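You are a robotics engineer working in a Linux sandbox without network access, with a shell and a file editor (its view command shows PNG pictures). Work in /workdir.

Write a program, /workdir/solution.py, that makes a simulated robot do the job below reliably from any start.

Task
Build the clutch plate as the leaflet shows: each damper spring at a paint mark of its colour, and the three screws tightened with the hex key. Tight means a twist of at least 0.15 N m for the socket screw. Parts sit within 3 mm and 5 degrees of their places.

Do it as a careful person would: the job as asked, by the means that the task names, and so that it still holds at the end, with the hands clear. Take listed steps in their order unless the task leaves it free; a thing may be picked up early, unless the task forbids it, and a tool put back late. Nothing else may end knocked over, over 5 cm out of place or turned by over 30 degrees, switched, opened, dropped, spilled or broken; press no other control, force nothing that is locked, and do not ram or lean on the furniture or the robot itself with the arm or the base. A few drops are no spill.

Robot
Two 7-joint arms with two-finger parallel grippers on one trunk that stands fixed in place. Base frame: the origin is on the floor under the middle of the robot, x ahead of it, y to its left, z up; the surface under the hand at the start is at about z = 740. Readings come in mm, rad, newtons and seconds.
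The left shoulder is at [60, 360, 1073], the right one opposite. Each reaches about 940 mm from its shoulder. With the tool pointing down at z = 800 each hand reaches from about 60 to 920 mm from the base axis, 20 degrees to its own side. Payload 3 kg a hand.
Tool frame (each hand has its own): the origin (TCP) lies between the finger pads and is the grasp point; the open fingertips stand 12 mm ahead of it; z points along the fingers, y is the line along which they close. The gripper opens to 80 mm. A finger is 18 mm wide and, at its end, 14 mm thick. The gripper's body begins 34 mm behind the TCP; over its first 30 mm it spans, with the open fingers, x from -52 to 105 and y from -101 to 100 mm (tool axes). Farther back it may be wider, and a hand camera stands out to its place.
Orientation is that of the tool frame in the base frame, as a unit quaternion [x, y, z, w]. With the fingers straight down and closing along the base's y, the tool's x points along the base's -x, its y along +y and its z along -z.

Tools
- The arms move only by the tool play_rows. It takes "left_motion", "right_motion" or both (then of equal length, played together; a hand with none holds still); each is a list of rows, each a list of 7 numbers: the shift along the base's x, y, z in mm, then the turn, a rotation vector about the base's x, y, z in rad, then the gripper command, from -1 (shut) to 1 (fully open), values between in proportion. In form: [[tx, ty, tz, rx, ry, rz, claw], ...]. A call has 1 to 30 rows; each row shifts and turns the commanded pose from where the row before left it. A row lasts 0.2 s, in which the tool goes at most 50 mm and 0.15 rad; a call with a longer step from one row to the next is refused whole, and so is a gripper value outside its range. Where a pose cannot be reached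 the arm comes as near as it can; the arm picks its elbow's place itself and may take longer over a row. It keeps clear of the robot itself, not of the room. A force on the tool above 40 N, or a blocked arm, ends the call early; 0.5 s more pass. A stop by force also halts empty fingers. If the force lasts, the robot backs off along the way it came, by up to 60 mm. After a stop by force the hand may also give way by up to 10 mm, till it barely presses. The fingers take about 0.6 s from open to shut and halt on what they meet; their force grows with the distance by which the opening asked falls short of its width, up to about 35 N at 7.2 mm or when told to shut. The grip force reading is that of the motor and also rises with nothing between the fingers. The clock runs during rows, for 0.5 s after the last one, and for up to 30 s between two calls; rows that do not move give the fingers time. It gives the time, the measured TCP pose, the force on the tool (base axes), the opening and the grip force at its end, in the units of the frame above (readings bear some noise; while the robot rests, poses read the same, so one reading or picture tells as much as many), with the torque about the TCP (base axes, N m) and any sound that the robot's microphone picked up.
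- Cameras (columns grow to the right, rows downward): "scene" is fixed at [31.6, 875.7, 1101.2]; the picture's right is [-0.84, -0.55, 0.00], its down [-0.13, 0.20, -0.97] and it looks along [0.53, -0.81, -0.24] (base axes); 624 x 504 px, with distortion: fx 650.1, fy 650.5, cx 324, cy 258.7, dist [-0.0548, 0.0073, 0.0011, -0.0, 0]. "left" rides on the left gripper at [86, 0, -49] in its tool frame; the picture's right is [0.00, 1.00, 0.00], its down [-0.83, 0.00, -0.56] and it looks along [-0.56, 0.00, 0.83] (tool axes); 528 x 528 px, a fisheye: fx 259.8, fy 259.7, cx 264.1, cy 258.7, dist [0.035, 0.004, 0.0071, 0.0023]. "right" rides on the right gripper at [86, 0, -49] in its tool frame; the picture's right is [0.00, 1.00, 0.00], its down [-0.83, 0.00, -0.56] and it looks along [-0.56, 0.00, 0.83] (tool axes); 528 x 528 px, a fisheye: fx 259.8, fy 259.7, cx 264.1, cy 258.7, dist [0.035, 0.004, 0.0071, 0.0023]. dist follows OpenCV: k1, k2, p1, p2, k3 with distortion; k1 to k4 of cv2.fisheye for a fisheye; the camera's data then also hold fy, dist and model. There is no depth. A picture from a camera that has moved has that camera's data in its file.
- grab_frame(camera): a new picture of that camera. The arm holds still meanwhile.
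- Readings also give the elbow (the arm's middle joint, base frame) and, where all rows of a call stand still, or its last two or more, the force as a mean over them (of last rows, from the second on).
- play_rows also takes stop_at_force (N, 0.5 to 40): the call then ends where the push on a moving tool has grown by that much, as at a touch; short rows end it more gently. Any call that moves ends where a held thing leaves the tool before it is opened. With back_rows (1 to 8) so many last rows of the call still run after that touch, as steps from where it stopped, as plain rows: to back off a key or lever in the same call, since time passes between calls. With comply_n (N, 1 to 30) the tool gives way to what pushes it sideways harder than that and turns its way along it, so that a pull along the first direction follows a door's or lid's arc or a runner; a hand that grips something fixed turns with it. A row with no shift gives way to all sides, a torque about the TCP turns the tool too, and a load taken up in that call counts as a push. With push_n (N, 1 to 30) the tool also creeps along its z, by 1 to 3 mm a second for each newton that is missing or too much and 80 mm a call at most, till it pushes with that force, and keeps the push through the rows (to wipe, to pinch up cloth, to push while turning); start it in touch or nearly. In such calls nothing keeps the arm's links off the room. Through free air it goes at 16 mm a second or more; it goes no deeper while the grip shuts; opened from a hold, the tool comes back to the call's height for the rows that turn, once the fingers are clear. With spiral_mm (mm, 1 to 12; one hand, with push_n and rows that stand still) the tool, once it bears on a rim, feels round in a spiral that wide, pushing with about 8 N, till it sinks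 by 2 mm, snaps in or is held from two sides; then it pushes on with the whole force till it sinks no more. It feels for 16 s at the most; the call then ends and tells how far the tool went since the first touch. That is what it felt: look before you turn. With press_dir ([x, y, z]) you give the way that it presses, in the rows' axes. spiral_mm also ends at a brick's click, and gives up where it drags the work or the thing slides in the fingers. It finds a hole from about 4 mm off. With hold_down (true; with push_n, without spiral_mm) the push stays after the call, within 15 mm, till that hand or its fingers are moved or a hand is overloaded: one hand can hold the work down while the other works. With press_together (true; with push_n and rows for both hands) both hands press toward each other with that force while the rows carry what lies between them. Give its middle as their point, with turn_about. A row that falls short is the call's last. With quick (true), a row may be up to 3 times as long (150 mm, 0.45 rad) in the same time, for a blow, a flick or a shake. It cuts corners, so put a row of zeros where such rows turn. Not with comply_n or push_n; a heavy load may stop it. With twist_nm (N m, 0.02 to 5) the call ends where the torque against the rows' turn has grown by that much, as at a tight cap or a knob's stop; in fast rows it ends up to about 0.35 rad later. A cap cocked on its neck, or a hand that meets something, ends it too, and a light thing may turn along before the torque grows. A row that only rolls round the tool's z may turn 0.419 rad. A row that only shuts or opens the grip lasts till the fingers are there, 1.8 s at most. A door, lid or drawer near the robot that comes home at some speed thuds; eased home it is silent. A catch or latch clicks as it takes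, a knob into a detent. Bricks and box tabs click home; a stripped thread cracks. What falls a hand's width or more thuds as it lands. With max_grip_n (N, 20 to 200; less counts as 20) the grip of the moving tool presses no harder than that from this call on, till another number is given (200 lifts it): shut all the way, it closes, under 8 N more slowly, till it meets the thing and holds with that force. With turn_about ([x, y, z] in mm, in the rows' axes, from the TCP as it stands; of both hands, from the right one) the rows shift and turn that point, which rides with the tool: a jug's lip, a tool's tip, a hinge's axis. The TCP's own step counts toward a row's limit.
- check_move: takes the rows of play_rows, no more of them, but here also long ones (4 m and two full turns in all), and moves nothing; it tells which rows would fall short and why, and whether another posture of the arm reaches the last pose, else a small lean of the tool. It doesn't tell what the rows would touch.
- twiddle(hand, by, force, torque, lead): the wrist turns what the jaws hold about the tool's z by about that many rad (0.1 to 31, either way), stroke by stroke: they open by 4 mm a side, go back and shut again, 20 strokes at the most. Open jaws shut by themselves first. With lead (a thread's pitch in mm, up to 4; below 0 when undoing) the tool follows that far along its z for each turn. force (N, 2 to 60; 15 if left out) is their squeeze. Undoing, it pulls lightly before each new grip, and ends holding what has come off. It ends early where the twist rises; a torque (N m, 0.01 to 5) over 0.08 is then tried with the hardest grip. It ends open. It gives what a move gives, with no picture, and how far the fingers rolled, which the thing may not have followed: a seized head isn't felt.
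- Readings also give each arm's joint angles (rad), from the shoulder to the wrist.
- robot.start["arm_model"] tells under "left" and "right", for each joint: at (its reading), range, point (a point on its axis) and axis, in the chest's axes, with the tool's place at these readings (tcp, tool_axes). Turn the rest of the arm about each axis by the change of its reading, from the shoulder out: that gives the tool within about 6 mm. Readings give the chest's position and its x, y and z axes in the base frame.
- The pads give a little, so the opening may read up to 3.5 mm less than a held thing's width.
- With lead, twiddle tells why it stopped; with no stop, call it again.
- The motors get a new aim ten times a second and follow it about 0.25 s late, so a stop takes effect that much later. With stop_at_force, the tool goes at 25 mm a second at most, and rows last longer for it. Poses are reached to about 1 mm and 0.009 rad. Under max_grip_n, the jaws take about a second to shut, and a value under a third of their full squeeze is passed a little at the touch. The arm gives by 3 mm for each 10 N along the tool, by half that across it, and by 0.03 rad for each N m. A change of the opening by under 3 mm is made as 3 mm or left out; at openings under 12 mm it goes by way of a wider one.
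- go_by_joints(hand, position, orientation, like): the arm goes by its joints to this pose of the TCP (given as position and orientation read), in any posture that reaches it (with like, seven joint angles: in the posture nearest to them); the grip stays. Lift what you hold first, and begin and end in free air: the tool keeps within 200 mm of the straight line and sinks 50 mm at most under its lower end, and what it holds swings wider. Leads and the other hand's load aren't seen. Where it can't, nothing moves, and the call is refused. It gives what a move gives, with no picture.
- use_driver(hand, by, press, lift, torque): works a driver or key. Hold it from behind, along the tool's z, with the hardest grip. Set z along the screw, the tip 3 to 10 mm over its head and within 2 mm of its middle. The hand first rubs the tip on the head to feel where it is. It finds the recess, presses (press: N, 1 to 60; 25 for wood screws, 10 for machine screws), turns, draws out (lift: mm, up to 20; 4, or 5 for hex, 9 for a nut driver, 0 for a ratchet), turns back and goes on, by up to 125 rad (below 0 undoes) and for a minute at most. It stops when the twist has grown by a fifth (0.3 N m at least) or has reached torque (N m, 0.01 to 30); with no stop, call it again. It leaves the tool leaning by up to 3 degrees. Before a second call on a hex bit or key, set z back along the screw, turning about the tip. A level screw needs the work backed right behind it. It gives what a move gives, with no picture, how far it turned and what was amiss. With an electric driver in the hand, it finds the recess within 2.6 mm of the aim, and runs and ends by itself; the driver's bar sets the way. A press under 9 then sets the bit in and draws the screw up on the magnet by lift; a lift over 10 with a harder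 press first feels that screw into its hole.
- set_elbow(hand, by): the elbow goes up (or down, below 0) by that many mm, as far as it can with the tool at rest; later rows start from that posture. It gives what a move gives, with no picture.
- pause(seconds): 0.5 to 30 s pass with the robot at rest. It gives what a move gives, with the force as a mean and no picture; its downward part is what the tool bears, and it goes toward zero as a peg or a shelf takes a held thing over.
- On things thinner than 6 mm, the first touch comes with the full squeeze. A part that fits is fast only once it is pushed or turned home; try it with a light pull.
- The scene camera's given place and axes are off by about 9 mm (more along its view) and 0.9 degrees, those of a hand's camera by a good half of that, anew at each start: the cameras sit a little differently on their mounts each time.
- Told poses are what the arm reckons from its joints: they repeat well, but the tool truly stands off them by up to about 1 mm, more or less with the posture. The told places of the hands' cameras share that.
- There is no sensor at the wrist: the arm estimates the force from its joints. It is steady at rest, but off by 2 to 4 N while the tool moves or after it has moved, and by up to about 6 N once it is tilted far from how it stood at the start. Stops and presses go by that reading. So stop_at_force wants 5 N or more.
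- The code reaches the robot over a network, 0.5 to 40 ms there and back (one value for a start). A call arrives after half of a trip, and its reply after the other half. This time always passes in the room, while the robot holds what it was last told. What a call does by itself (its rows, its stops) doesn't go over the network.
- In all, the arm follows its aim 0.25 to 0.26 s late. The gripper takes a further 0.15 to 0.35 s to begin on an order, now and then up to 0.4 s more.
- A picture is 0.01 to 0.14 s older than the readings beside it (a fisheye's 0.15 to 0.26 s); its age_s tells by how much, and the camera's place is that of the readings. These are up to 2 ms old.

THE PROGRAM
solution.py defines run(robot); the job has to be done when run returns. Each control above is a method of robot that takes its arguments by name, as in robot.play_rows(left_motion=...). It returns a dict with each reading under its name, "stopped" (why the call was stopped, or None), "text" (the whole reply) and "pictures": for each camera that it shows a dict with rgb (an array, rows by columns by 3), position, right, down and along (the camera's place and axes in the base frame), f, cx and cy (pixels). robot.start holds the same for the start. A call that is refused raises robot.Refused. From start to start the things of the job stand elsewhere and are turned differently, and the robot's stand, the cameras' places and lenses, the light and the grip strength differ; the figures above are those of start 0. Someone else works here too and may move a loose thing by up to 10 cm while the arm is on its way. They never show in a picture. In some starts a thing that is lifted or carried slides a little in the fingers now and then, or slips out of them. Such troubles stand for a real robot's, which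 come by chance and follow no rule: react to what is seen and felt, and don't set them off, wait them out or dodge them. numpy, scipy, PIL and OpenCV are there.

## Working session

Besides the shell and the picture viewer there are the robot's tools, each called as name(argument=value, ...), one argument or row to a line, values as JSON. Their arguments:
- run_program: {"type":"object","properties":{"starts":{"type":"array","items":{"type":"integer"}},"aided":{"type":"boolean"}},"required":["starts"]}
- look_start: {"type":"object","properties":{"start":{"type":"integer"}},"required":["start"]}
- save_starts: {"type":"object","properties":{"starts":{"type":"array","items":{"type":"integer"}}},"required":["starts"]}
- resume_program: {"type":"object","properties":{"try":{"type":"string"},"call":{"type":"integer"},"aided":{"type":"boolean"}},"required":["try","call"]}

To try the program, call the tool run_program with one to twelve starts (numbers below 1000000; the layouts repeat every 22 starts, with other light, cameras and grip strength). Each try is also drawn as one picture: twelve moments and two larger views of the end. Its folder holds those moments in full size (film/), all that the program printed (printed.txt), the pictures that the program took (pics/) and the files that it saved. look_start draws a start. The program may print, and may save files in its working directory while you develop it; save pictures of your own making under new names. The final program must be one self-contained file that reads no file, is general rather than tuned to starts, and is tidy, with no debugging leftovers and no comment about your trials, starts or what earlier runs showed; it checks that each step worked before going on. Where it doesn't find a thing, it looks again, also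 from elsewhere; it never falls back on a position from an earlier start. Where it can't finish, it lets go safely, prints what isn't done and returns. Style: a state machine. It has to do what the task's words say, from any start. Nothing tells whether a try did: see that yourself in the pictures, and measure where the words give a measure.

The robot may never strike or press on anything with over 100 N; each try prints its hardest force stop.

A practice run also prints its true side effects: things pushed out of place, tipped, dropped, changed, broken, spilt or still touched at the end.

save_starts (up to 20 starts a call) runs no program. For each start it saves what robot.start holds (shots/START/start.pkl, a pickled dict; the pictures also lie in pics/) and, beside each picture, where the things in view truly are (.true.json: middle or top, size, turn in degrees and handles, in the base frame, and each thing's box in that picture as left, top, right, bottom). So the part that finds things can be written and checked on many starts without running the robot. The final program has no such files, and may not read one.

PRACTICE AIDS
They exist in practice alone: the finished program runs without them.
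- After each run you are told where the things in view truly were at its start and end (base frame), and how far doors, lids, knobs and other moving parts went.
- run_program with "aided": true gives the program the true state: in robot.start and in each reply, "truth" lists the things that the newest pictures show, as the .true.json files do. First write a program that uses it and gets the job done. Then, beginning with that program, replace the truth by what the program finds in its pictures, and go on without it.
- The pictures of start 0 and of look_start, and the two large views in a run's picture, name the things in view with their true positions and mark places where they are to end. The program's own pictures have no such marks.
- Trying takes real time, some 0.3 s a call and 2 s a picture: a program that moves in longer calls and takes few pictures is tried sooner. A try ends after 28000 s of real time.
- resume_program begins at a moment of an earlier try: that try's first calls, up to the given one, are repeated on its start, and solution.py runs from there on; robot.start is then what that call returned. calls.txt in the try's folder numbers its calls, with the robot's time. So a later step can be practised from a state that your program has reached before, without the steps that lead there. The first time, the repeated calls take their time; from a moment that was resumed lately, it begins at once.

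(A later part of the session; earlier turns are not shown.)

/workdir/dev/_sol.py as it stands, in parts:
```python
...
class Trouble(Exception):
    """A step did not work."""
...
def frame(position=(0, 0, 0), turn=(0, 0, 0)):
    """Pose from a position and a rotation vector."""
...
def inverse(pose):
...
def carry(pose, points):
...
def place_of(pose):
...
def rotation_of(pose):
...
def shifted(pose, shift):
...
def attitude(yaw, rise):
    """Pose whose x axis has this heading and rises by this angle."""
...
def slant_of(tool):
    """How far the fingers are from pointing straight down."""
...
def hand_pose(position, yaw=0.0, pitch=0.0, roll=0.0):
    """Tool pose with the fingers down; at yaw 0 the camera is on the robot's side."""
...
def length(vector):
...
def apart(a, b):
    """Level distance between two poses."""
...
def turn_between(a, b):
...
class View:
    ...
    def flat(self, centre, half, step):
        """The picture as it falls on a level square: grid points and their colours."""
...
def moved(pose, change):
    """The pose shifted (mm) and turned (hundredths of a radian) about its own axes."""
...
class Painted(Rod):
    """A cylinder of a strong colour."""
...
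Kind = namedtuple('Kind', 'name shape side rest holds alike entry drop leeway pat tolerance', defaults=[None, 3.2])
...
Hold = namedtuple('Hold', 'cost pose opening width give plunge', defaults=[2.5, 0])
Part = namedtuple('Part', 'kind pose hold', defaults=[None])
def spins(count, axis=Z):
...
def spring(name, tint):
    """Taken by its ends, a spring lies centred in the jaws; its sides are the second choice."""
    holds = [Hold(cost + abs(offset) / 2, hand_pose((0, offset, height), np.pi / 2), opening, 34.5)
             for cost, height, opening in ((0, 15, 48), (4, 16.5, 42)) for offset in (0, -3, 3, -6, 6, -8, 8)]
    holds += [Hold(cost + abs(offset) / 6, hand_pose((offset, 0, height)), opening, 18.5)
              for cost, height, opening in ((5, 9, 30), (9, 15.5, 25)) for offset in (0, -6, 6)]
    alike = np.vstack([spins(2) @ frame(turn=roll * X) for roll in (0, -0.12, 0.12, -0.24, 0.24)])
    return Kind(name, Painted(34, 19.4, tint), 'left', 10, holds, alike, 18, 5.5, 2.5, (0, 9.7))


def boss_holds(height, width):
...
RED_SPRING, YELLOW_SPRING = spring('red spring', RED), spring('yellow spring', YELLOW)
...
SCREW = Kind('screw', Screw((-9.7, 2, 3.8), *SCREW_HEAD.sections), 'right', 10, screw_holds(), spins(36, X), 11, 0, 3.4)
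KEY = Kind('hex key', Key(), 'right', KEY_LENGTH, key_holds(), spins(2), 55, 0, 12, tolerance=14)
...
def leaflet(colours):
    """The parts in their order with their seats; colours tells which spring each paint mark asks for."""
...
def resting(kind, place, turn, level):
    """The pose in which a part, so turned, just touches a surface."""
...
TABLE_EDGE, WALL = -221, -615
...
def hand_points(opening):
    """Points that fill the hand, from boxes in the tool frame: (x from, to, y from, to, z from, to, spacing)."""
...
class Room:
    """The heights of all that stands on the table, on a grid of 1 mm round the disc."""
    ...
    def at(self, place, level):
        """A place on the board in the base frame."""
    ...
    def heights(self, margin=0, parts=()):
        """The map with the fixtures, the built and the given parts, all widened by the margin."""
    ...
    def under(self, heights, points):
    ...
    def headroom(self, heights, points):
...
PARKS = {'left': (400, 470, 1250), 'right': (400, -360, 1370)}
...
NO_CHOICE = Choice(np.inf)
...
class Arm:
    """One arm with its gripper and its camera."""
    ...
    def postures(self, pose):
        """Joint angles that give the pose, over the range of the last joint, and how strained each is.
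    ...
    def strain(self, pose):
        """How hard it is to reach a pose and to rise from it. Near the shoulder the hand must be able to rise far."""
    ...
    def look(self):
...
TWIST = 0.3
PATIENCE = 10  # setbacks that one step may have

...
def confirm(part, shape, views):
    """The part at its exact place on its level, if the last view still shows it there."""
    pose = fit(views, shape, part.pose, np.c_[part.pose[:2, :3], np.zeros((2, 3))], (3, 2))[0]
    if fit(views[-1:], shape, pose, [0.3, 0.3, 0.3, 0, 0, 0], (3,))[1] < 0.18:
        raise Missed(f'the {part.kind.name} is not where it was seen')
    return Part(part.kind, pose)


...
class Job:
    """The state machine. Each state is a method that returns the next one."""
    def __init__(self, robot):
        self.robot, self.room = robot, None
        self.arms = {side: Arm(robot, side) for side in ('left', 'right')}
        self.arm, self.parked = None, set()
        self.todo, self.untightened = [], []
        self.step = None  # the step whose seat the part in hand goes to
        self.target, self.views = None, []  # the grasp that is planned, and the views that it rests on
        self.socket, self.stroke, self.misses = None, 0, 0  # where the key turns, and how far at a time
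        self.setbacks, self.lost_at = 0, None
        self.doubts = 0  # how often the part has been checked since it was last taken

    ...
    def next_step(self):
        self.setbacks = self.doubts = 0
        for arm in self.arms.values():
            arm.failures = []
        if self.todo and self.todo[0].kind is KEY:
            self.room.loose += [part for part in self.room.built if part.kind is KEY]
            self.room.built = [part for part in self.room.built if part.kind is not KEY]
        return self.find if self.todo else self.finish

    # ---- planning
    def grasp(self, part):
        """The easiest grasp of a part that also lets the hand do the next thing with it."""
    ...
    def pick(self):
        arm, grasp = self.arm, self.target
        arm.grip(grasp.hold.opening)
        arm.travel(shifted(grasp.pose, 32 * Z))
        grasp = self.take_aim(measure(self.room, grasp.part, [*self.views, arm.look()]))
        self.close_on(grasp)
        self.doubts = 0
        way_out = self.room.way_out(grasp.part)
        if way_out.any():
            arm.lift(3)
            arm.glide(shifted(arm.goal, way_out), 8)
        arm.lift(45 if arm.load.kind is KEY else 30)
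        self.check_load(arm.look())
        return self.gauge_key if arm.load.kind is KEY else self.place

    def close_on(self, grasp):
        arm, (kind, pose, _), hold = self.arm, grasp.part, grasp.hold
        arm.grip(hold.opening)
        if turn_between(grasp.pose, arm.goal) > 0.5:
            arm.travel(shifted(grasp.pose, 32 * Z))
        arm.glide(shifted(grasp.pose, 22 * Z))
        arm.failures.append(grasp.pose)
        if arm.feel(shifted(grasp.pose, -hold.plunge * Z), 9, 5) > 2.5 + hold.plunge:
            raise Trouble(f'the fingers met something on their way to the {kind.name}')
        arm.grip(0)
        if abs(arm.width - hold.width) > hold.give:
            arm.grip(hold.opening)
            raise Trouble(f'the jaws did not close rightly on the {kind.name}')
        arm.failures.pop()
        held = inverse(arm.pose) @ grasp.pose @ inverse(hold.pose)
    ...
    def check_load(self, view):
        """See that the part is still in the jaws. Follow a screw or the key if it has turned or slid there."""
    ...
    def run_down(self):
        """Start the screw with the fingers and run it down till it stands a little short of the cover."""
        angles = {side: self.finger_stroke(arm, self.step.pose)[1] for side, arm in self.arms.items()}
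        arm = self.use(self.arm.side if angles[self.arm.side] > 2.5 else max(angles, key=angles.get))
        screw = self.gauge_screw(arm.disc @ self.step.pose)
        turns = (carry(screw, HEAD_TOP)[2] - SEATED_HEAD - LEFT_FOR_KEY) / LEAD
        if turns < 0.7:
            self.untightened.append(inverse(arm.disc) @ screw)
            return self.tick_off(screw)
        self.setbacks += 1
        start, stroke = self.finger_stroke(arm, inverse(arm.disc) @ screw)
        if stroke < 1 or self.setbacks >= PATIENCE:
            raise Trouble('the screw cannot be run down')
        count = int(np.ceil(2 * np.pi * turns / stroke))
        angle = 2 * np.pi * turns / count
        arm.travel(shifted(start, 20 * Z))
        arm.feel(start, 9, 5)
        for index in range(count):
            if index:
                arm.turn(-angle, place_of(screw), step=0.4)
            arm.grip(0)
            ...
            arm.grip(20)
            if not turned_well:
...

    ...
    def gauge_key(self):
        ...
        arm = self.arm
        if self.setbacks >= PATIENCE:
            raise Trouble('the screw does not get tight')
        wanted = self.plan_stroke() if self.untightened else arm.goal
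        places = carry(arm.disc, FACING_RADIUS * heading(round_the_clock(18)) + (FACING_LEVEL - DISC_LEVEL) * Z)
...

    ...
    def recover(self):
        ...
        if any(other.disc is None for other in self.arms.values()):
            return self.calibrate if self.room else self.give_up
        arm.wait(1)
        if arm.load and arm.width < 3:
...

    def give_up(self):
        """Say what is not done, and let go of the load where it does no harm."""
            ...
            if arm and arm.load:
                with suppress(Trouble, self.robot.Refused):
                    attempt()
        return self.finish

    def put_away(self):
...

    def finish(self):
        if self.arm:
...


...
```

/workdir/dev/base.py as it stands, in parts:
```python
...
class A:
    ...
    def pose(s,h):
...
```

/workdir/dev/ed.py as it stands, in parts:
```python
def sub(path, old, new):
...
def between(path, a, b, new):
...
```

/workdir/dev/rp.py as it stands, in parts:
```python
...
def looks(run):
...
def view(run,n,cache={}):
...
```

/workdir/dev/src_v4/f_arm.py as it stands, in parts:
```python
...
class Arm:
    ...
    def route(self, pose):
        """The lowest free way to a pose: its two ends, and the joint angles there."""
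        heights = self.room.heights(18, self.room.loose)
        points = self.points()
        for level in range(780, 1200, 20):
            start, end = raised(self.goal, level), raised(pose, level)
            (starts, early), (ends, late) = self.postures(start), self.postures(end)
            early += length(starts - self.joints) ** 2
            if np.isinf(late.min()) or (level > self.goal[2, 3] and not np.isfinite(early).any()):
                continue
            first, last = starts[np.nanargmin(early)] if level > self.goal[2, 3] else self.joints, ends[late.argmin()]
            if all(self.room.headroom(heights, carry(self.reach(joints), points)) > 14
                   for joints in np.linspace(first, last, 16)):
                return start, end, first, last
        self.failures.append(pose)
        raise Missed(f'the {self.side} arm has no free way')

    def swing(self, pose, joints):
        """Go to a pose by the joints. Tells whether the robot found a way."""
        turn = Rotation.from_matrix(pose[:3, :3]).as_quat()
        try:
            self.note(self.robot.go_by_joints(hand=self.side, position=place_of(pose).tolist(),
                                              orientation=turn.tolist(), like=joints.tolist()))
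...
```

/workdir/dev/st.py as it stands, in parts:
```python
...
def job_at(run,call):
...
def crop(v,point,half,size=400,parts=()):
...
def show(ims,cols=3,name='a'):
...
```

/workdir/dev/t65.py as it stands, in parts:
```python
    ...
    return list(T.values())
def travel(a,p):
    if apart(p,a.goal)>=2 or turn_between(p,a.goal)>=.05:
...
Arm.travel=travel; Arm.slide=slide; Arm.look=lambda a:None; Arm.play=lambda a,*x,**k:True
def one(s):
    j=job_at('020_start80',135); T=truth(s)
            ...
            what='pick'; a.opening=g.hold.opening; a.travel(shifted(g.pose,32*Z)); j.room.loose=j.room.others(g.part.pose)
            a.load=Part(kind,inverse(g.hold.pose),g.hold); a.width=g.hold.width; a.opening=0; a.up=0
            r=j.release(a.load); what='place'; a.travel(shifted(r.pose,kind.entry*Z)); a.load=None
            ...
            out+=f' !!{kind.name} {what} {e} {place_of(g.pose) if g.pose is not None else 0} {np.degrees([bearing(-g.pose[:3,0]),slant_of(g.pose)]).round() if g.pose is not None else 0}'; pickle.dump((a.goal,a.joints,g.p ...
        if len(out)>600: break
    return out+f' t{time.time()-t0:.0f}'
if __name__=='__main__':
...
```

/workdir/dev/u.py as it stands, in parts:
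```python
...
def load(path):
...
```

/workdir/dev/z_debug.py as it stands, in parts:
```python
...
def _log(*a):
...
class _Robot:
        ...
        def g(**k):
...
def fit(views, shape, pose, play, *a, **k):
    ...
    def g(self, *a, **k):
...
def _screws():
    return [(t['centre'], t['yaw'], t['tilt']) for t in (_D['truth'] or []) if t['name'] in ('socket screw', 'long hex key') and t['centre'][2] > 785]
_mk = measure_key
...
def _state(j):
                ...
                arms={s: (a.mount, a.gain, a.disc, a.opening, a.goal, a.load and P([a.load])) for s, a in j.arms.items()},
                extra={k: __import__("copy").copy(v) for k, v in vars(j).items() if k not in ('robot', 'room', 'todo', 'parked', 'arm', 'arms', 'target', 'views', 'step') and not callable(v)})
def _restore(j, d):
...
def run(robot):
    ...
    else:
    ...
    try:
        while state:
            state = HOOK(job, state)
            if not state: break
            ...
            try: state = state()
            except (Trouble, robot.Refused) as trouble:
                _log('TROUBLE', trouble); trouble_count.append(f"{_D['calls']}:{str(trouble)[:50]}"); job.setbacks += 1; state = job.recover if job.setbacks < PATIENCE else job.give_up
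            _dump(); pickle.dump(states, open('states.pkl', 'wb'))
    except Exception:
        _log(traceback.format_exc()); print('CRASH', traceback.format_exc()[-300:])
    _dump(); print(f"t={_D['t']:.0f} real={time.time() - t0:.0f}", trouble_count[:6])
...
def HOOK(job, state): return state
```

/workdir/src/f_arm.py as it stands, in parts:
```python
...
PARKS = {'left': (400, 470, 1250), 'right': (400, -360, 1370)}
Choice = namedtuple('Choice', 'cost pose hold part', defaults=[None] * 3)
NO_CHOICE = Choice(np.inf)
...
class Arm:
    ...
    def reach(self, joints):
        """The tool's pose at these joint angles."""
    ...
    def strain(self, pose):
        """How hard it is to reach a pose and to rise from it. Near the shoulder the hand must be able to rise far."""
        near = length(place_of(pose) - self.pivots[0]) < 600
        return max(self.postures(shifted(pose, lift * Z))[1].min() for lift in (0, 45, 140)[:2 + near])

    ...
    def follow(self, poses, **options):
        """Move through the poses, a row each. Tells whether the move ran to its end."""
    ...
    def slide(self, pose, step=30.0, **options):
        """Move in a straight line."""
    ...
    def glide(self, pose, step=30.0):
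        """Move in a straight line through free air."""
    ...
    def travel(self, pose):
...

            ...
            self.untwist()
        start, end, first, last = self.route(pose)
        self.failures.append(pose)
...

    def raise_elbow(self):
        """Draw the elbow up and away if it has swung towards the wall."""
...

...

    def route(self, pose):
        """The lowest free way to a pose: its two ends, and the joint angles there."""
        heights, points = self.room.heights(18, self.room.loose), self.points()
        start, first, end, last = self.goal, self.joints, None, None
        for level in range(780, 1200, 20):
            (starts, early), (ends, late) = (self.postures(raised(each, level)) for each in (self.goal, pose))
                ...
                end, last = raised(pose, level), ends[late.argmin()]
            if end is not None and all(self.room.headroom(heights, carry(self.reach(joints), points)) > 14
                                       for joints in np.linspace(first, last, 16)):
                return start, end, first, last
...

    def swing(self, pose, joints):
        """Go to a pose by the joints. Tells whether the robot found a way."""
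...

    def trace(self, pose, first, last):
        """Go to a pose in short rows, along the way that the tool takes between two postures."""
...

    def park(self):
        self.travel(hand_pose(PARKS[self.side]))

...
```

```bash
cd /workdir/dev && nproc && cat > t73.py <<'EOF'
# coverage of single loose parts
from st import *
from multiprocessing import Pool
import sys
def setup(c,kind):
    j=job_at('020_start80',135); disc=frame((c[0]+.3,c[1],778.3)); j.room=Room(disc); j.untightened=[]
    for a in j.arms.values(): a.room=j.room; a.disc=disc; a.load=None; a.failures=[]; a.width=30; a.opening=30; a.goal=hand_pose(PARKS[a.side]); q,k=a.postures(a.goal); a.joints=q[k.argmin()]
    j.todo=leaflet([RED_SPRING,YELLOW_SPRING]*3)
    while j.todo[0].kind is not kind: s=j.todo.pop(0); j.room.built.append(Part(s.kind,disc@s.pose))
    return j
def row(a):
    c,name,x,ys=a; kind=globals()[name]; j=setup(c,kind); out=''
    if kind is YELLOW_SPRING: j.todo=j.todo[LAST:LAST+1]+j.todo[3:]
    for y in ys:
        n=0;t=''
        for yaw in np.radians([10,55,100,145]):
            p=j.room.at((x,y),0); turn=attitude(yaw*(2 if kind is SCREW else 1),0.27 if kind is SCREW else 0)
            lev=j.room.under(j.room.heights(),carry(frame(p)@turn,kind.shape.hull)).max()
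            part=Part(kind,resting(kind,p,turn,lev)); j.room.loose=[part]; r='.'
            for side in sorted(j.arms,key=lambda s:s!=kind.side):
                j.arm=j.arms[side]
                if j.grasp(part) is not NO_CHOICE: r=side[0]; break
            t+=r
        out+=t+' '
    return f'{c} x{x:5d} '+out
LAST=1
if __name__=='__main__':
    name=sys.argv[1]; cs=eval(sys.argv[2]); xs=eval(sys.argv[3]); ys=eval(sys.argv[4]); print(ys)
    with Pool(2) as p:
        for r in p.imap(row,[(c,name,x,ys) for c in cs for x in xs]): print(r,flush=True)
EOF
time OMP_NUM_THREADS=1 python t73.py YELLOW_SPRING "[(447,-80),(497,70)]" "[-205,-185,-150,-110]" "[200,260,320,380,440,500]"
```

```text
2
[200, 260, 320, 380, 440, 500]
(447, -80) x -205 llll rrrr rrrr rrrr rrrr rrrr 
(447, -80) x -185 llll llrr rrrr rrrr rrrr rrrr 
(447, -80) x -150 llll lllr rlrr rrrr rrrr r.rr 
(447, -80) x -110 llll llll llll rllr rllr rlll 
(497, 70) x -205 rrrr rrrr rrrr ...r ..ll llll 
(497, 70) x -185 rllr rrrr rrrr ..ll llll llll 
(497, 70) x -150 llll rlll rlll llll llll llll 
(497, 70) x -110 llll llll llll llll llll llll 
real	0m24.784s
user	0m47.393s
sys	0m0.528s
```

```bash
cd /workdir/dev && cp -r ../src ../dev/src_v7 && time OMP_NUM_THREADS=1 python t73.py SCREW "[(447,-80),(497,-80),(497,70)]" "[-210,-198,-186,-165,-115]" "[-380,-320,-280,-240,-200,-150,-100]"; cat ed.py
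```

```text
[-380, -320, -280, -240, -200, -150, -100]
(447, -80) x -210 llll llll llll llll llll rrrr rrrr 
(447, -80) x -198 llll llll llll llll llll rrrr rrrr 
(447, -80) x -186 .ll. llll llll llll rlll rrrr rrrr 
(447, -80) x -165 .... .ll. llll rrrr rrrr rrrr rrrr 
(447, -80) x -115 rrrr rrrr rrrr rrrr rrrr rrrr rrrr 
(497, -80) x -210 llll llll llll rrrr rrrr rrrr rrrr 
(497, -80) x -198 .ll. llll llll llll rrrr rrrr rrrr 
(497, -80) x -186 .... llll rlll rlll rrrr rrrr rrrr 
(497, -80) x -165 .... .ll. llll rrrr rrrr rrrr rrrr 
(497, -80) x -115 rrrr rrrr rrrr rrrr rrrr rrrr rrrr 
(497, 70) x -210 llll lrll rrrr rrrr rrrr rrrr rrrr 
(497, 70) x -198 llll llll llll rrrr rrrr rrrr rrrr 
(497, 70) x -186 llll rlll rlll rrrl rrrr rrrr rrrr 
(497, 70) x -165 .ll. .ll. llll rrrr rrrr rrrr rrrr 
(497, 70) x -115 rrrr rrrr rrrr rrrr rrrr rrrr rrrr 
def sub(path, old, new):
    path='/workdir/src/'+path.removesuffix('.py')+'.py'
    s=open(path).read(); assert s.count(old)==1,(path,old[:50],s.count(old)); open(path,'w').write(s.replace(old,new))
def between(path, a, b, new):
    path='/workdir/src/'+path.removesuffix('.py')+'.py'
    s=open(path).read(); assert s.count(a)==1,(path,a,s.count(a)); i=s.index(a); j=s.index(b,i+1) if b else len(s); open(path,'w').write(s[:i]+new+s[j:])
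real	4m49.816s
user	9m21.025s
sys	0m3.782s
```

```bash
cd /workdir/dev && cat > e1.py <<'EOF'
from ed import *
sub('f_arm','''        near = length(place_of(pose) - self.pivots[0]) < 600
''','''        posts = self.pivots[0][:2] * [[1, 1], [1, -1]]
        if length(carry(pose, hand_points(24))[:, None, :2] - posts).min() < POST_ROOM:
            return np.inf
        near = length(place_of(pose) - self.pivots[0]) < 600
''')
sub('f_arm','''Choice = namedtuple''','''POST_ROOM = 95  # the hand keeps so far from the upright under either shoulder
HEADROOM = 14  # and so high over all that it passes
Choice = namedtuple''')
between('f_arm','''        start, end, first, last = self.route(pose)''','''    def raise_elbow''','''        heights = self.room.heights(18, self.room.loose)
        start, end, first, last = self.route(pose, heights)
        self.failures.append(pose)
        gently = self.load and max(slant_of(start), slant_of(end)) < 0.6 and last[1] > 0.2
        if not gently:
            self.climb(start)
        if gently or not self.swing(end, last):
            self.trace(self.way(start, end, first, last), pose, heights)
            if np.abs(self.joints - last).max() > 0.6 or length(place_of(self.pose) - place_of(self.goal)) > 5:
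                self.slide(end, 20)
                self.swing(end, last)
        if max(self.goal[2, 3] - pose[2, 3], length(place_of(self.pose) - place_of(pose)) - 5) > 0.01:
            self.glide(pose, 20)
        self.failures.pop()

    def climb(self, pose):
        if pose[2, 3] > self.goal[2, 3] + 1:
            self.glide(pose, 20)

''')
sub('f_arm','''    def route(self, pose):
        """The lowest free way to a pose: its two ends, and the joint angles there."""
        heights, points = self.room.heights(18, self.room.loose), self.points()
        start, first, end, last = self.goal, self.joints, None, None
''','''    def route(self, pose, heights):
        """The lowest free way by the joints to a pose: its two ends, and the joint angles there."""
        start, first, end, last, points = self.goal, self.joints, None, None, self.points()
''')
sub('f_arm','''points)) > 14
''','''points)) > HEADROOM
''')
between('f_arm','''    def trace(self''','''    def park(self''','''    def way(self, start, end, first, last):
        """The poses that the tool goes through between two postures."""
        errors = [inverse(self.reach(joints)) @ pose for joints, pose in ((first, start), (last, end))]
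        errors = [np.r_[place_of(error), 100 * rotation_of(error)] for error in errors]
        return np.array([moved(self.reach(joints), error)
                         for joints, error in zip(np.linspace(first, last, 300), np.linspace(*errors, 300))])

    def trace(self, poses, goal, heights):
        """Follow a way in short rows, climbing only where something stands, so that what slips does not fall far."""
        steps = np.maximum(length(np.diff(place_of(poses), axis=0)) / 24, turn_between(poses[1:], poses[:-1]) / 0.12)
        rows, points = np.r_[0, np.cumsum(steps)], self.points()
        spare = np.minimum([self.room.headroom(heights, carry(pose, points)) - HEADROOM for pose in poses],
                           poses[:, 2, 3] - np.linspace(self.goal[2, 3], goal[2, 3], len(poses)))
        poses[:, 2, 3] -= (spare + 15 * np.abs(rows - rows[:, None])).min(1)
        self.climb(poses[0])
        if not self.follow([*poses[1:][np.diff(rows // 1) > 0], poses[-1]]):
            raise Trouble(f'the {self.side} arm was stopped on its way')

''')
between('d_parts','''    holds += [Hold(cost + abs(offset) / 6''','''    return Kind(name, Painted(34''','''    holds += [Hold(cost + abs(offset) / 6, hand_pose((offset, 0, height)), opening, 18.5)
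              for cost, height, opening in ((5, 9, 30), (9, 15.5, 25)) for offset in (0, -6, 6)]
    holds += [Hold(7, hand_pose(0 * Z, 0, pitch) @ frame(-10 * Z), 30, 18.5) for pitch in (0.2, -0.2, 0.4, -0.4)]
    rolls = (0, -0.12, 0.12, -0.24, 0.24, -0.4, 0.4, -0.55, 0.55)
    alike = np.vstack([spins(2) @ frame(turn=roll * X) for roll in rolls])
''')
EOF
python e1.py && sed -n '/def travel/,/def raise_elbow/p' ../src/f_arm.py && time OMP_NUM_THREADS=1 python t73.py YELLOW_SPRING "[(447,-80),(497,70)]" "[-205,-185,-150,-110]" "[200,260,320,380,440,500]"
```

```text
    def travel(self, pose):
        """Go to a pose, as low as the things on the way allow.

        A load is carried in slow rows, unless the arm folds up: rows would then swing the elbow out."""
        if apart(pose, self.goal) < 2 and turn_between(pose, self.goal) < 0.05:
            return self.glide(pose, 20)
        if abs(self.joints[2]) > 1.7:
            self.untwist()
        heights = self.room.heights(18, self.room.loose)
        start, end, first, last = self.route(pose, heights)
        self.failures.append(pose)
        gently = self.load and max(slant_of(start), slant_of(end)) < 0.6 and last[1] > 0.2
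        if not gently:
            self.climb(start)
        if gently or not self.swing(end, last):
            self.trace(self.way(start, end, first, last), pose, heights)
            if np.abs(self.joints - last).max() > 0.6 or length(place_of(self.pose) - place_of(self.goal)) > 5:
                self.slide(end, 20)
                self.swing(end, last)
        if max(self.goal[2, 3] - pose[2, 3], length(place_of(self.pose) - place_of(pose)) - 5) > 0.01:
            self.glide(pose, 20)
        self.failures.pop()

    def climb(self, pose):
        if pose[2, 3] > self.goal[2, 3] + 1:
            self.glide(pose, 20)

    def raise_elbow(self):
[200, 260, 320, 380, 440, 500]
(447, -80) x -205 llll lllr rllr rrrr rrrr rrlr 
(447, -80) x -185 llll llll lllr rllr rllr rrll 
(447, -80) x -150 llll llll llll llll rlll rlll 
(447, -80) x -110 llll llll llll llll llll llll 
(497, 70) x -205 lllr rllr rlll rlll llll llll 
(497, 70) x -185 llll llll rlll llll llll llll 
(497, 70) x -150 llll llll llll llll llll llll 
(497, 70) x -110 llll llll llll llll llll llll 
real	0m20.055s
user	0m37.524s
sys	0m0.440s
```

```bash
cd /workdir/dev && python - <<'EOF'
from ed import *
sub('f_arm','''        if max(self.goal[2, 3] - pose[2, 3], length(place_of(self.pose) - place_of(pose)) - 5) > 0.01:
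''','''        if length(place_of(self.pose) - place_of(pose)) > 1.5:
''')
EOF
python lv.py 024_start154 548 600 "spot,travel,grip"; cat > t74.py <<'EOF'
from st import *
r='024_start154'
ims=[]
for n in (557,560,565,571):
    v=view(r,n); ims.append(crop(v,(358.6,-35.3,750),45,320,[(SCREW.shape,frame((358.6,-35.3,750.1))@attitude(0,-np.pi/2))]))
    print(n,[(t['centre'],t['tilt']) for t in v.truth if 'screw' in t['name']])
show(ims,4)
EOF
python t74.py
```

```text
550 feel [581.9 9.7 812.3] off [0.2 -0.2 4] F [-1.4, 2.1, 0.3] w 0.0
551 pat -2.0
554 fit SCREW_HEAD [554] q=0.82 [581.7 9.7 794.3] d [-0.2 0 0] deg [0 0 0]
554 STATE next_step screw 3
554 STATE find screw 3
557 dark [(0.72, [359.0, -36.0])]
565 fit screw [557, 560, 565] q=0.65 [358.6 -35.3 750.1] d [0 0 0] deg [0 0 0]
565 fit screw [565] q=0.63 [358.9 -35.9 749.8] d [0.3 -0.5 -0.3] deg [0 0 0]
565 aim screw [358.6 -35.3 750.1] axis [-106.4 -89.7] cost 29.3 hold 66 6.0 slant 0 truth [([359.0, -36.0, 750.0], 180)]
565 STATE pick screw 3
571 fit screw [557, 560, 565, 571] q=0.53 [358.6 -35.3 750.1] d [0 0 0] deg [0 0 0]
571 fit screw [571] q=0.25 [358.6 -35.3 751.6] d [0 0 1.5] deg [0 0 0]
571 aim screw [358.6 -35.3 750.1] axis [174.6 -89.7] cost 29.1 hold 66 6.0 slant 0 truth
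573 ! play_rows stopped in row 3 (right hand): the force on the tool passed its limit at 40 N (the reading
573 feel [358.6 -35.3 754.1] off [0 -0.3 17.9] F [-1.9, 1.2, 2.9] w 27.9
573 TROUBLE the fingers met something on their way to the screw
573 STATE recover screw 3
575 STATE find screw 3
578 dark [(0.7, [352.0, -66.0])]
578 MISSED the screw is not where it was seen
581 dark [(0.72, [358.0, -200.0])]
590 fit screw [581, 585, 590] q=0.63 [357.5 -198 750.1] d [0 0.2 0] deg [0 0 0]
590 fit screw [590] q=0.59 [357.7 -197.9 749.8] d [0.2 0 -0.3] deg [0 0 0]
590 aim screw [357.5 -198 750.1] axis [127.9 -89.7] cost 32.9 hold 66 8.1 slant 0 truth
590 STATE pick screw 3
595 fit screw [581, 585, 590, 595] q=0.57 [357.4 -197.8 750.1] d [-0.1 0.1 0] deg [0 0 0]
595 fit screw [595] q=0.55 [358.4 -197.6 749.1] d [1 0.2 -1] deg [0 0 0]
595 aim screw [357.4 -197.8 750.1] axis [23.3 -89.7] cost 32.9 hold 66 8.1 slant 0 truth
597 feel [352.5 -197 754.1] off [-0.2 0.2 -0.2] F [-1.0, -0.1, 0.1] w 27.9
557 [([359.0, -36.0, 750.0], 180), ([582.0, 9.0, 794.0], 0), ([357.0, -198.0, 750.0], 180)]
560 [([359.0, -36.0, 750.0], 180), ([582.0, 9.0, 794.0], 0), ([357.0, -198.0, 750.0], 180)]
565 [([359.0, -36.0, 750.0], 180), ([582.0, 9.0, 794.0], 0), ([357.0, -198.0, 750.0], 180)]
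571 [([352.0, -66.0, 750.0], 180), ([582.0, 9.0, 794.0], 0), ([357.0, -198.0, 750.0], 180)]
```

View /workdir/v/a.png

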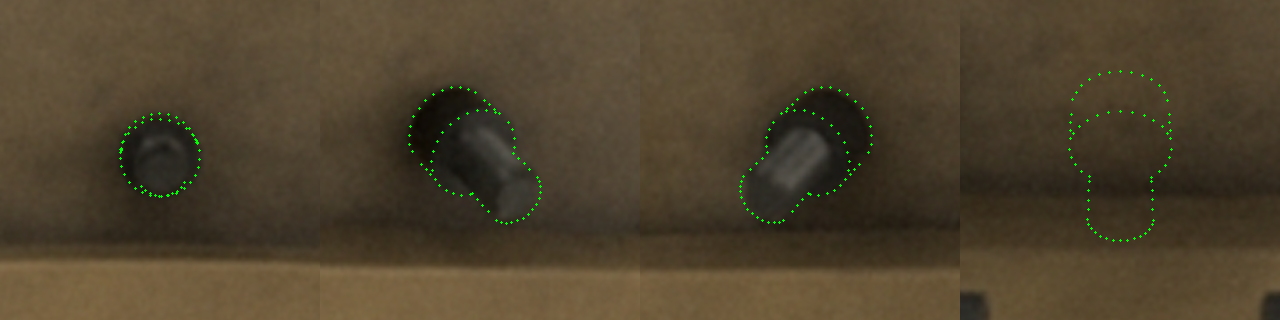

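```bash
cd /workdir && cat runs/02[1-4]_*/log.txt | grep -E "fit (screw|SCREW_HEAD|[a-z ]+) \[[0-9]+\] q" -B1 | grep -A1 -E "fit .* \[[0-9]+, " | grep -E "\[[0-9]+\] q" | sed -E 's/.*fit (.*) \[[0-9]+\] q=([0-9.]+).*/\1|\2/' | python -c "
import sys,collections,numpy as np
d=collections.defaultdict(list)
for l in sys.stdin: k,q=l.strip().split('|'); d[k].append(float(q))
for k,v in d.items(): print(k,len(v),sorted(v)[:14],np.median(v))"
```

```text
friction washer 86 [0.22, 0.31, 0.31, 0.31, 0.32, 0.32, 0.32, 0.33, 0.33, 0.33, 0.33, 0.34, 0.34, 0.35] 0.64
hub 24 [0.53, 0.53, 0.54, 0.55, 0.56, 0.57, 0.57, 0.57, 0.57, 0.57, 0.6, 0.61, 0.61, 0.63] 0.61
red spring 130 [0.03, 0.19, 0.24, 0.27, 0.31, 0.33, 0.34, 0.37, 0.37, 0.4, 0.41, 0.41, 0.41, 0.41] 0.56
yellow spring 130 [0.0, 0.4, 0.41, 0.46, 0.47, 0.49, 0.49, 0.49, 0.5, 0.5, 0.5, 0.5, 0.51, 0.51] 0.62
preload ring 20 [0.36, 0.61, 0.63, 0.66, 0.68, 0.68, 0.69, 0.7, 0.7, 0.71, 0.71, 0.72, 0.73, 0.73] 0.71
cover 50 [0.01, 0.03, 0.05, 0.07, 0.15, 0.37, 0.42, 0.44, 0.44, 0.45, 0.47, 0.49, 0.49, 0.49] 0.53
SCREW_HEAD 94 [0.72, 0.72, 0.74, 0.74, 0.74, 0.76, 0.78, 0.78, 0.78, 0.78, 0.8, 0.8, 0.8, 0.8] 0.86
screw 185 [0.25, 0.48, 0.48, 0.51, 0.51, 0.52, 0.52, 0.52, 0.52, 0.54, 0.55, 0.56, 0.56, 0.56] 0.71
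hex key 34 [0.55, 0.56, 0.59, 0.61, 0.64, 0.64, 0.66, 0.66, 0.67, 0.67, 0.67, 0.69, 0.69, 0.7] 0.72
```

```bash
cd /workdir/dev && cat > e2.py <<'EOF'
from ed import *
sub('h_job','''    if fit(views[-1:], shape, pose, [0.3, 0.3, 0.3, 0, 0, 0], (3,))[1] < 0.18:
''','''    if fit(views[-1:], shape, pose, [0.3, 0.3, 0.3, 0, 0, 0], (3,))[1] < (0.35 if part.kind is SCREW else 0.18):
''')
sub('h_job','PATIENCE = 10','PATIENCE = 12')
sub('h_job','''        self.robot, self.room = robot, None
''','''        self.robot, self.room = robot, None
        self.faults = (Trouble, robot.Refused, cv2.error, ValueError)  # the last two from views that show nothing to fit
''')
sub('h_job','''        if stroke < 1 or self.setbacks >= PATIENCE:''','''        if stroke < 1:''')
sub('h_job','''        if self.setbacks >= PATIENCE:
            raise Trouble('the screw does not get tight')
''','')
sub('h_job','''        return self.find if self.todo else self.finish
''','''        return self.find if self.todo else None
''')
sub('h_job','''            return self.calibrate if self.room else self.give_up
''','''            return self.calibrate if self.room else self.find_disc
''')
sub('h_job','''                with suppress(Trouble, self.robot.Refused):
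                    attempt()
        return self.finish
''','''                with suppress(*self.faults):
                    attempt()
''')
between('h_job','''    def finish(self):''','','''    def clear_hands(self):
        if self.arm:
            with suppress(*self.faults):
                self.arm.park()


def run(robot):
    job = Job(robot)
    state = job.find_disc
    while state and job.setbacks < PATIENCE:
        try:
            state = state()
        except job.faults:
            job.setbacks += 1
            state = job.recover
    if state:
        job.give_up()
    job.clear_hands()
''')
p='/workdir/dev/z_debug.py'; s=open(p).read()
s=s.replace("        while state:\n            state = HOOK","        while state and job.setbacks < PATIENCE:\n            state = HOOK")
s=s.replace("except (Trouble, robot.Refused) as trouble:","except job.faults as trouble:").replace("state = job.recover if job.setbacks < PATIENCE else job.give_up","state = job.recover")
s=s.replace("    except Exception:\n        _log(traceback","        if state: job.give_up()\n        job.clear_hands(); _log('END')\n    except Exception:\n        _log(traceback")
s=s.replace("'views', 'step')","'views', 'step', 'faults')")
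open(p,'w').write(s)
EOF
python e2.py; cat hook_key.txt; cat > fin.py <<'EOF'
# end states of a run: last view of the disc, key truth
from st import *
import sys,os
ims=[]
for run in sorted(glob.glob('/workdir/runs/%s*'%sys.argv[1])):
    name=run.split('/')[-1]; K=looks(name); ns=sorted(K); last=K[ns[-1]]; C=place_of(last[6])
    T={}
    for n in ns[-3:]:
        for t in K[n][8] or []:
            if t['name']=='long hex key': T=t
    print(name,'key',T and (np.array(T['centre'])-[C[0],C[1],0]).round(),T and T['tilt'],T and T['yaw'])
    best=min([n for n in ns if K[n][7] is None and n>ns[len(ns)//3]],key=lambda n:length((place_of(K[n][3]@K[n][4])-C-[0,0,130])))
    v=view(name,best); g,c=v.flat(C+[0,0,8],105,0.66); ims.append(cv2.resize(np.clip(c*1.3,0,255).astype(np.uint8)[::-1,::-1].copy(),(320,320))); cv2.putText(ims[-1],name[4:],(3,14),0,.5,(255,255,255))
show(ims,4)
EOF
python fin.py 024
```

```text
def HOOK(job, state):
    if state.__name__ == 'next_step' and len(job.todo) == 15:
        k = int(round(job.room.disc[0, 3] / 50)) % 3
        job.todo = [job.todo[10], job.todo[11 + k], job.todo[14]]
    if state.__name__ == 'find' and job.todo[0].kind is SCREW and not job.setbacks:
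        job.room.loose = [Part(SCREW, p) for p in job.room.holes()[:3]]
    return state
PATIENCE = 6
024_start154 key [-143. -352.  810.] 2 90.0
024_start155 key [-144. -351.  810.] 0 -91.0
024_start156 key [-145. -347.  810.] 3 -90.0
024_start157 key [-144. -350.  810.] 0 -90.0
024_start160 key [-144. -349.  810.] 0 -90.0
024_start162 key [-144. -348.  810.] 2 -90.0
024_start163 key [-144. -350.  810.] 0 -90.0
024_start165 key [-143. -352.  810.] 0 90.0
024_start167 key {} {} {}
024_start168 key [-144. -347.  810.] 3 90.0
024_start170 key [-144. -350.  810.] 0 90.0
024_start174 key [-144. -350.  810.] 0 90.0
```

View /workdir/v/a.png

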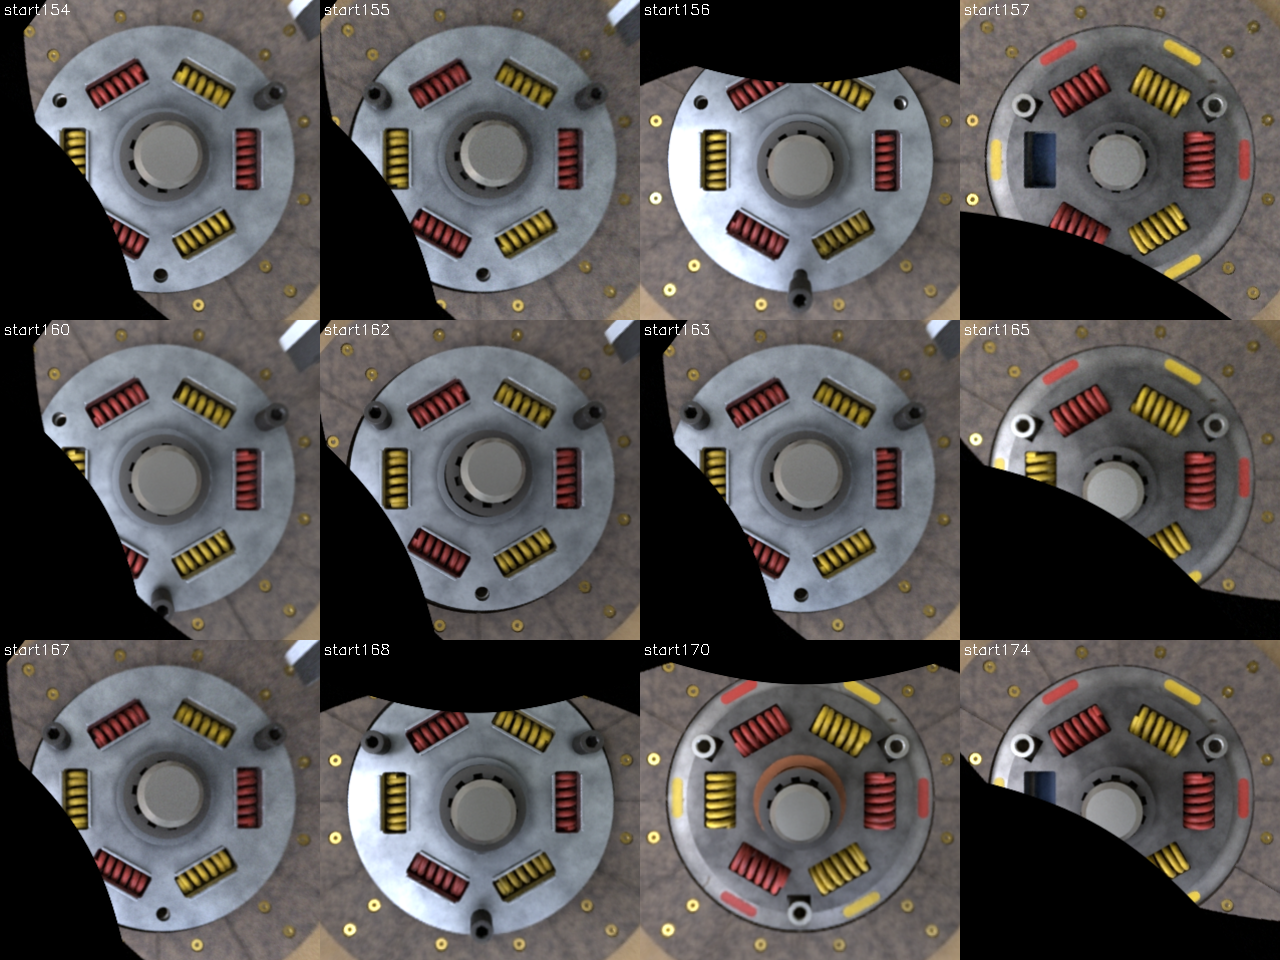

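```bash
cd /workdir/dev && python - <<'EOF'
s=open('t65.py').read()
a=s.index('def travel(a,p):'); b=s.index('def one(s):')
s=s[:a]+'''def settle(a,p):
    a.goal=a.pose=p; q,k=a.postures(p)
    if k.min()<np.inf: a.joints=q[np.nanargmin(k+length(q-a.joints)**2)]
def follow(a,poses,**k):
    P=np.array([a.goal,*poses]); assert length(np.diff(place_of(P),axis=0)).max()<49 and turn_between(P[1:],P[:-1]).max()<.149,('step',length(np.diff(place_of(P),axis=0)).max(),turn_between(P[1:],P[:-1]).max())
    if a.load:
        a.zs+=[p[2,3] for p in poses]; h=a.room.heights(4,a.room.loose)
        if len(poses)>4:
            a.low=min(a.low,min(a.room.headroom(h,carry(p,a.points())) for p in poses))
            if max(a.postures(p)[1].min() for p in poses)==np.inf: a.how+='X'
    for p in poses: settle(a,p)
    return True
def swing(a,p,q):
    if a.load: a.how+='J'; a.zs+=[p[2,3]]*10
    a.goal=a.pose=p; a.joints=q; return True
Arm.follow=follow; Arm.swing=swing; Arm.look=lambda a:None; Arm.play=lambda a,*x,**k:True
Arm.zs=[]; Arm.how=''; Arm.low=99
'''+s[b:]
s=s.replace("a.opening=0; a.up=0","a.opening=0; a.zs=[]; a.how=''")
s=s.replace("""{g.cost:.0f}\"""","""{g.cost:.0f}{a.how}({np.median(a.zs)-g.pose[2,3]:.0f})\"""")
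s=s.replace("return out+f' t","return out+f' low{min(a.low for a in j.arms.values()):.0f} t")
s=s.replace("len(out)>600","len(out)>700")
open('t65.py','w').write(s)
EOF
time OMP_NUM_THREADS=1 timeout 570 python t65.py 1 3 13 9 7 2 8 20 16 10
```

```text
1 [447. -80.] f2J(87) h1(61) r1(59) r5(42) r1(42) y1(57) y2(43) y4(41) f6(58) p5(53) c1J(92) s7(56)(r4.4) s11X(55)(r4.4) s*23J(106)> s12J(93)> s1J(37)(r4.5) low-3 t23
3 [497.  70.] f1(64) h1(79) r1(60) r1(40) r1(44) y2(53) y2J(103) y5(49) f5(61) p1(50) c0(75) s1(49)(r4.4) s*29(100)> s12J(133)> s1(29)(r4.4) s*29J(126)> s13J(112)> s1(29)(r4.4) low13 t26
13 [447. -80.] f2J(87) h1(77) r1(59) r1(47) r1(42) y1(57) y2(43) y3(41) f6(58) p5(53) c1J(92) s11X(66)(r4.4) s*23J(106)> s12J(93)> s1J(77)(r4.4) s*27(38)> s13J(113)> s1J(37)(r4.5) low-3 t24
9 [497. -80.] f1(48) h0(56) r1(49) r1(53) r1(42) y1(47) y1(40) y2(42) f5(61) p1(55) c1(77) s4(55)(r4.5) s29(49)> s12J(133)> s1(44)(r4.5) s*21J(106)> s12J(93)> s1(29)(r4.4) low14 t28
7 [497.  70.] f1(64) h0J(125) r1(58) r1(40) r1(46) y2(53) y3J(104) y4(45) f5(61) p1(50) c0(86) s1(50)(r4.4) s26(39)> s13J(133)> s1(29)(r4.4) s*26J(135)> s*12J(133)> s1(29)(r4.4) low-31 t27
2 [747. -30.] f1(62) h1(56) r0(40) r2(45) r5(50) y1(45) y1(41) y2(45) f5(66) p1(50) c1(81) s1(47)(r4.4) s1(41)(r4.5) s23(88)> s13J(113)> s2(29)(l4.5) low14 t19
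8 [497.  20.] f1(44) h1(60) r1(42) r1(42) r1(42) y2(40) y2(44) y3(41) f5(61) p1(55) c1(74) s2(53)(r4.5) s4(56)(r4.5) s30(53)> s13J(133)> s1(29)(r4.5) low14 t17
20 [547. -30.] f1(48) h0(77) r1(40) r1(49) r1(46) y1(46) y1(46) y3(47) f5(61) p1(54) c0(80) s1(52)(r4.4) s4(55)(r4.4) s30J(64)> s14J(111)> s1(29)(r4.4) low14 t18
16 [547.  20.] f1(43) h0(81) r1(48) r1(47) r1(42) y1(58) y2(46) y6(46) f5(61) p1(55) c0(80) s1(44)(r4.5) s14J(105)> s1(29)(r4.5) s*15J(105)> s1(29)(r4.5) low14 t19
10 [497. -80.] f1(48) h0(59) r1(47) r1(47) r1(41) y1(47) y1(42) y1(40) f5(61) p1(55) c1J(152) s5X(65)(r4.5) s28(57)> s12J(93)> s1(45)(r4.5) s34(39)> s13J(133)> s1(29)(r4.4) low-32 t23
real	1m55.799s
user	3m40.075s
sys	0m3.422s
```

```bash
cd /workdir/dev && for r in 17 20 21 22 23; do python drops.py $r 2>&1 | cut -c1-170; done; grep -l "STATE place hex key\|STATE aim_key\|STATE drive" ../runs/*/log.txt | wc -l
```

```text
start85 725 hex key w 15.2 C [547.  20.] from [576. -48. 927.] at [574. -43. 892.] -> [([578.0, -27.0, 800.0], 76)] row 15
start85 766 hex key w 15.2 C [547.  20.] from [586. -37. 932.] at [586. -37. 932.] -> [] None
start107 111 red spring w 34.5 C [547.  20.] from [493. 321. 807.] at [543. 217. 885.] -> [([533.0, 232.0, 762.0], 93)] row 5
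start88 399 cover w 51.9 C [547.  70.] from [ 611. -267.  798.] at [ 611. -266.  851.] -> [([612.0, -266.0, 759.0], 0)] row 4
start90 138 red spring w 34.5 C [747. -30.] from [684. 171. 806.] at [684. 171. 879.] -> [([695.0, 123.0, 762.0], 139)] row 4
start91 139 red spring w 34.5 C [497.  69.] from [413. 440. 810.] at [411. 440. 803.] -> [([428.0, 443.0, 762.0], 13)] row 2
start91 718 screw w 12.2 C [497.  71.] from [ 460. -224.  800.] at [ 459. -223.  842.] -> [([449.0, -245.0, 758.0], 75)] row 3
start94 108 red spring w 34.5 C [697. -80.] from [708. 404. 797.] at [708. 404. 797.] -> [([718.0, 403.0, 750.0], 102)] row 2
start97 327 preload ring w 57.1 C [497. -80.] from [ 423. -345.  801.] at [498. -80. 860.] -> [([497.0, -80.0, 791.0], 0)] None
start97 523 screw w 14 C [497. -80.] from [ 306. -282.  786.] at [ 368. -229.  872.] -> [([170.0, -25.0, 56.0], 180)] row 6
start99 175 red spring w 34.5 C [596.  20.] from [532. 354. 807.] at [549. 308. 840.] -> [([523.0, 319.0, 762.0], 129)] row 4
start99 261 yellow spring w 34.5 C [596.  20.] from [468. 396. 807.] at [594. 141. 842.] -> [([583.0, 166.0, 762.0], 79)] row 13
48
```

```bash
cd /workdir/dev && python - <<'EOF'
from ed import *
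sub('h_job','''        self.check_load(arm.look())
        return self.gauge_key if arm.load.kind is KEY else self.place
''','''        self.check_load(arm.look())
        if arm.load.kind is KEY:
            return self.gauge_key
        self.draw_in()
        return self.place

    def draw_in(self):
        """Bring a load away from the table's edge while it is still low, as far as there is room."""
        arm, heights, points = self.arm, self.room.heights(6, self.room.loose), self.arm.points()
        gap = carry(inverse(self.room.disc), place_of(arm.goal))[0] - TABLE_EDGE
        way = [shifted(arm.goal, (x, 0, 10)) for x in np.arange(0, 125 - gap, 12)] if gap < 70 else []
        free = list(takewhile(lambda pose: self.room.headroom(heights, carry(pose, points)) > 6
                              and arm.strain(pose) < np.inf, way))
        if len(free) > 1:
            arm.glide(free[0])
            arm.glide(free[-1], 20)
''')
s=open('t65.py').read()
s=s.replace("a.zs=[]; a.how=''\n            r=j","a.zs=[]; a.how=''; x0=a.goal[0,3]; j.draw_in(); a.how+=f'+{a.goal[0,3]-x0:.0f}'*int(a.goal[0,3]>x0+1)\n            r=j")
s=s.replace("if len(poses)>4:","if len(poses)>4 and apart(poses[0],poses[-1])>5:")
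s=s.replace("a.how+='X'","a.how+='X'+''.join('x' if a.postures(p)[1].min()==np.inf else '-' for p in poses)+str([(place_of(p).round().tolist(),round(np.degrees(slant_of(p)))) for p in poses if a.postures(p)[1].min()==np.inf][:1])")
open('t65.py','w').write(s)
EOF
time OMP_NUM_THREADS=1 timeout 570 python t65.py 1 3 13 9 7 10 8 16 4 5 12 15 17 18 19 21 | sed 's/ f[^c]*c/ c/'
```

```text
1 [447. -80.] c1J(92) s7(56)(r4.4) s11(55)(r4.4) s*23J(106)> s12J(93)> s1J(37)(r4.5) low14 t25
3 [497.  70.] c0(75) s1(49)(r4.4) s*29(100)> s12J(133)> s1(29)(r4.4) s*29J(126)> s13J(112)> s1(29)(r4.4) low14 t28
13 [447. -80.] c1J(92) s11(66)(r4.4) s*23J(106)> s12J(93)> s1J(77)(r4.4) s*27+84(40)> s13J(113)> s1J(37)(r4.5) low14 t25
9 [497. -80.] c1(77) s4(55)(r4.5) s29+96(41)> s12J(133)> s1(44)(r4.5) s*21J(106)> s12J(93)> s1(29)(r4.4) low14 t29
7 [497.  70.] c0(86) s1(50)(r4.4) s26+84(42)> s13J(133)> s1(29)(r4.4) s*26J(135)> s*12J(133)> s1(29)(r4.4) low14 t28
10 [497. -80.] c1J(152) s5(65)(r4.5) s28+84(54)> s12J(93)> s1(45)(r4.5) s34+72(51)> s13J(133)> s1(29)(r4.4) low14 t26
8 [497.  20.] c1(74) s2(53)(r4.5) s4(56)(r4.5) s30+48(50)> s13J(133)> s1(29)(r4.5) low14 t19
16 [547.  20.] c0(80) s1(44)(r4.5) s14+60J(105)> s1(29)(r4.5) s*15+12J(125)> s1(29)(r4.5) low14 t20
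4 [497.  70.] c0(75) s1(49)(r4.4) s14J(124)> s1(29)(r4.4) s*20J(158)> s1(29)(r4.4) low14 t18
5 [547.  70.] c0(86) s6(71)(r4.5) s22(67)> s13J(133)> s1(45)(r4.5) s25Xx---------------------------[([438.0, -208.0, 882.0], 8)](58)> s13J(133)> s1(29)(r4.5) low14 t26
12 [497.  70.] c0(75) s1(49)(r4.4) s1(55)(r4.4) s*32+12J(126)> s29(47)> s13J(133)> s1(29)(r4.4) low14 t21
15 [497.  20.] c1(79) s2(53)(r4.5) s4(56)(r4.5) s30+84J(64)> s14J(111)> s1(29)(r4.5) low14 t19
17 [547.  70.] c0(76) s1(50)(r4.5) s4(55)(r4.5) s23+84(42)> s13J(133)> s1(29)(r4.5) low14 t18
18 [597.  20.] c0(59) s1(41)(r4.4) s4(55)(r4.4) s16+60J(114)> s1(29)(r4.4) low14 t18
19 [547.  20.] c0(61) s1(48)(r4.5) s4(55)(r4.5) s27(69)> s13J(93)> s1(29)(r4.5) low14 t20
21 [547. -30.] c0(73) s1(55)(r4.4) s4(55)(r4.4) s30+84J(64)> s14J(111)> s1(29)(r4.4) low14 t20
real	3m6.055s
user	5m52.214s
sys	0m6.378s
```

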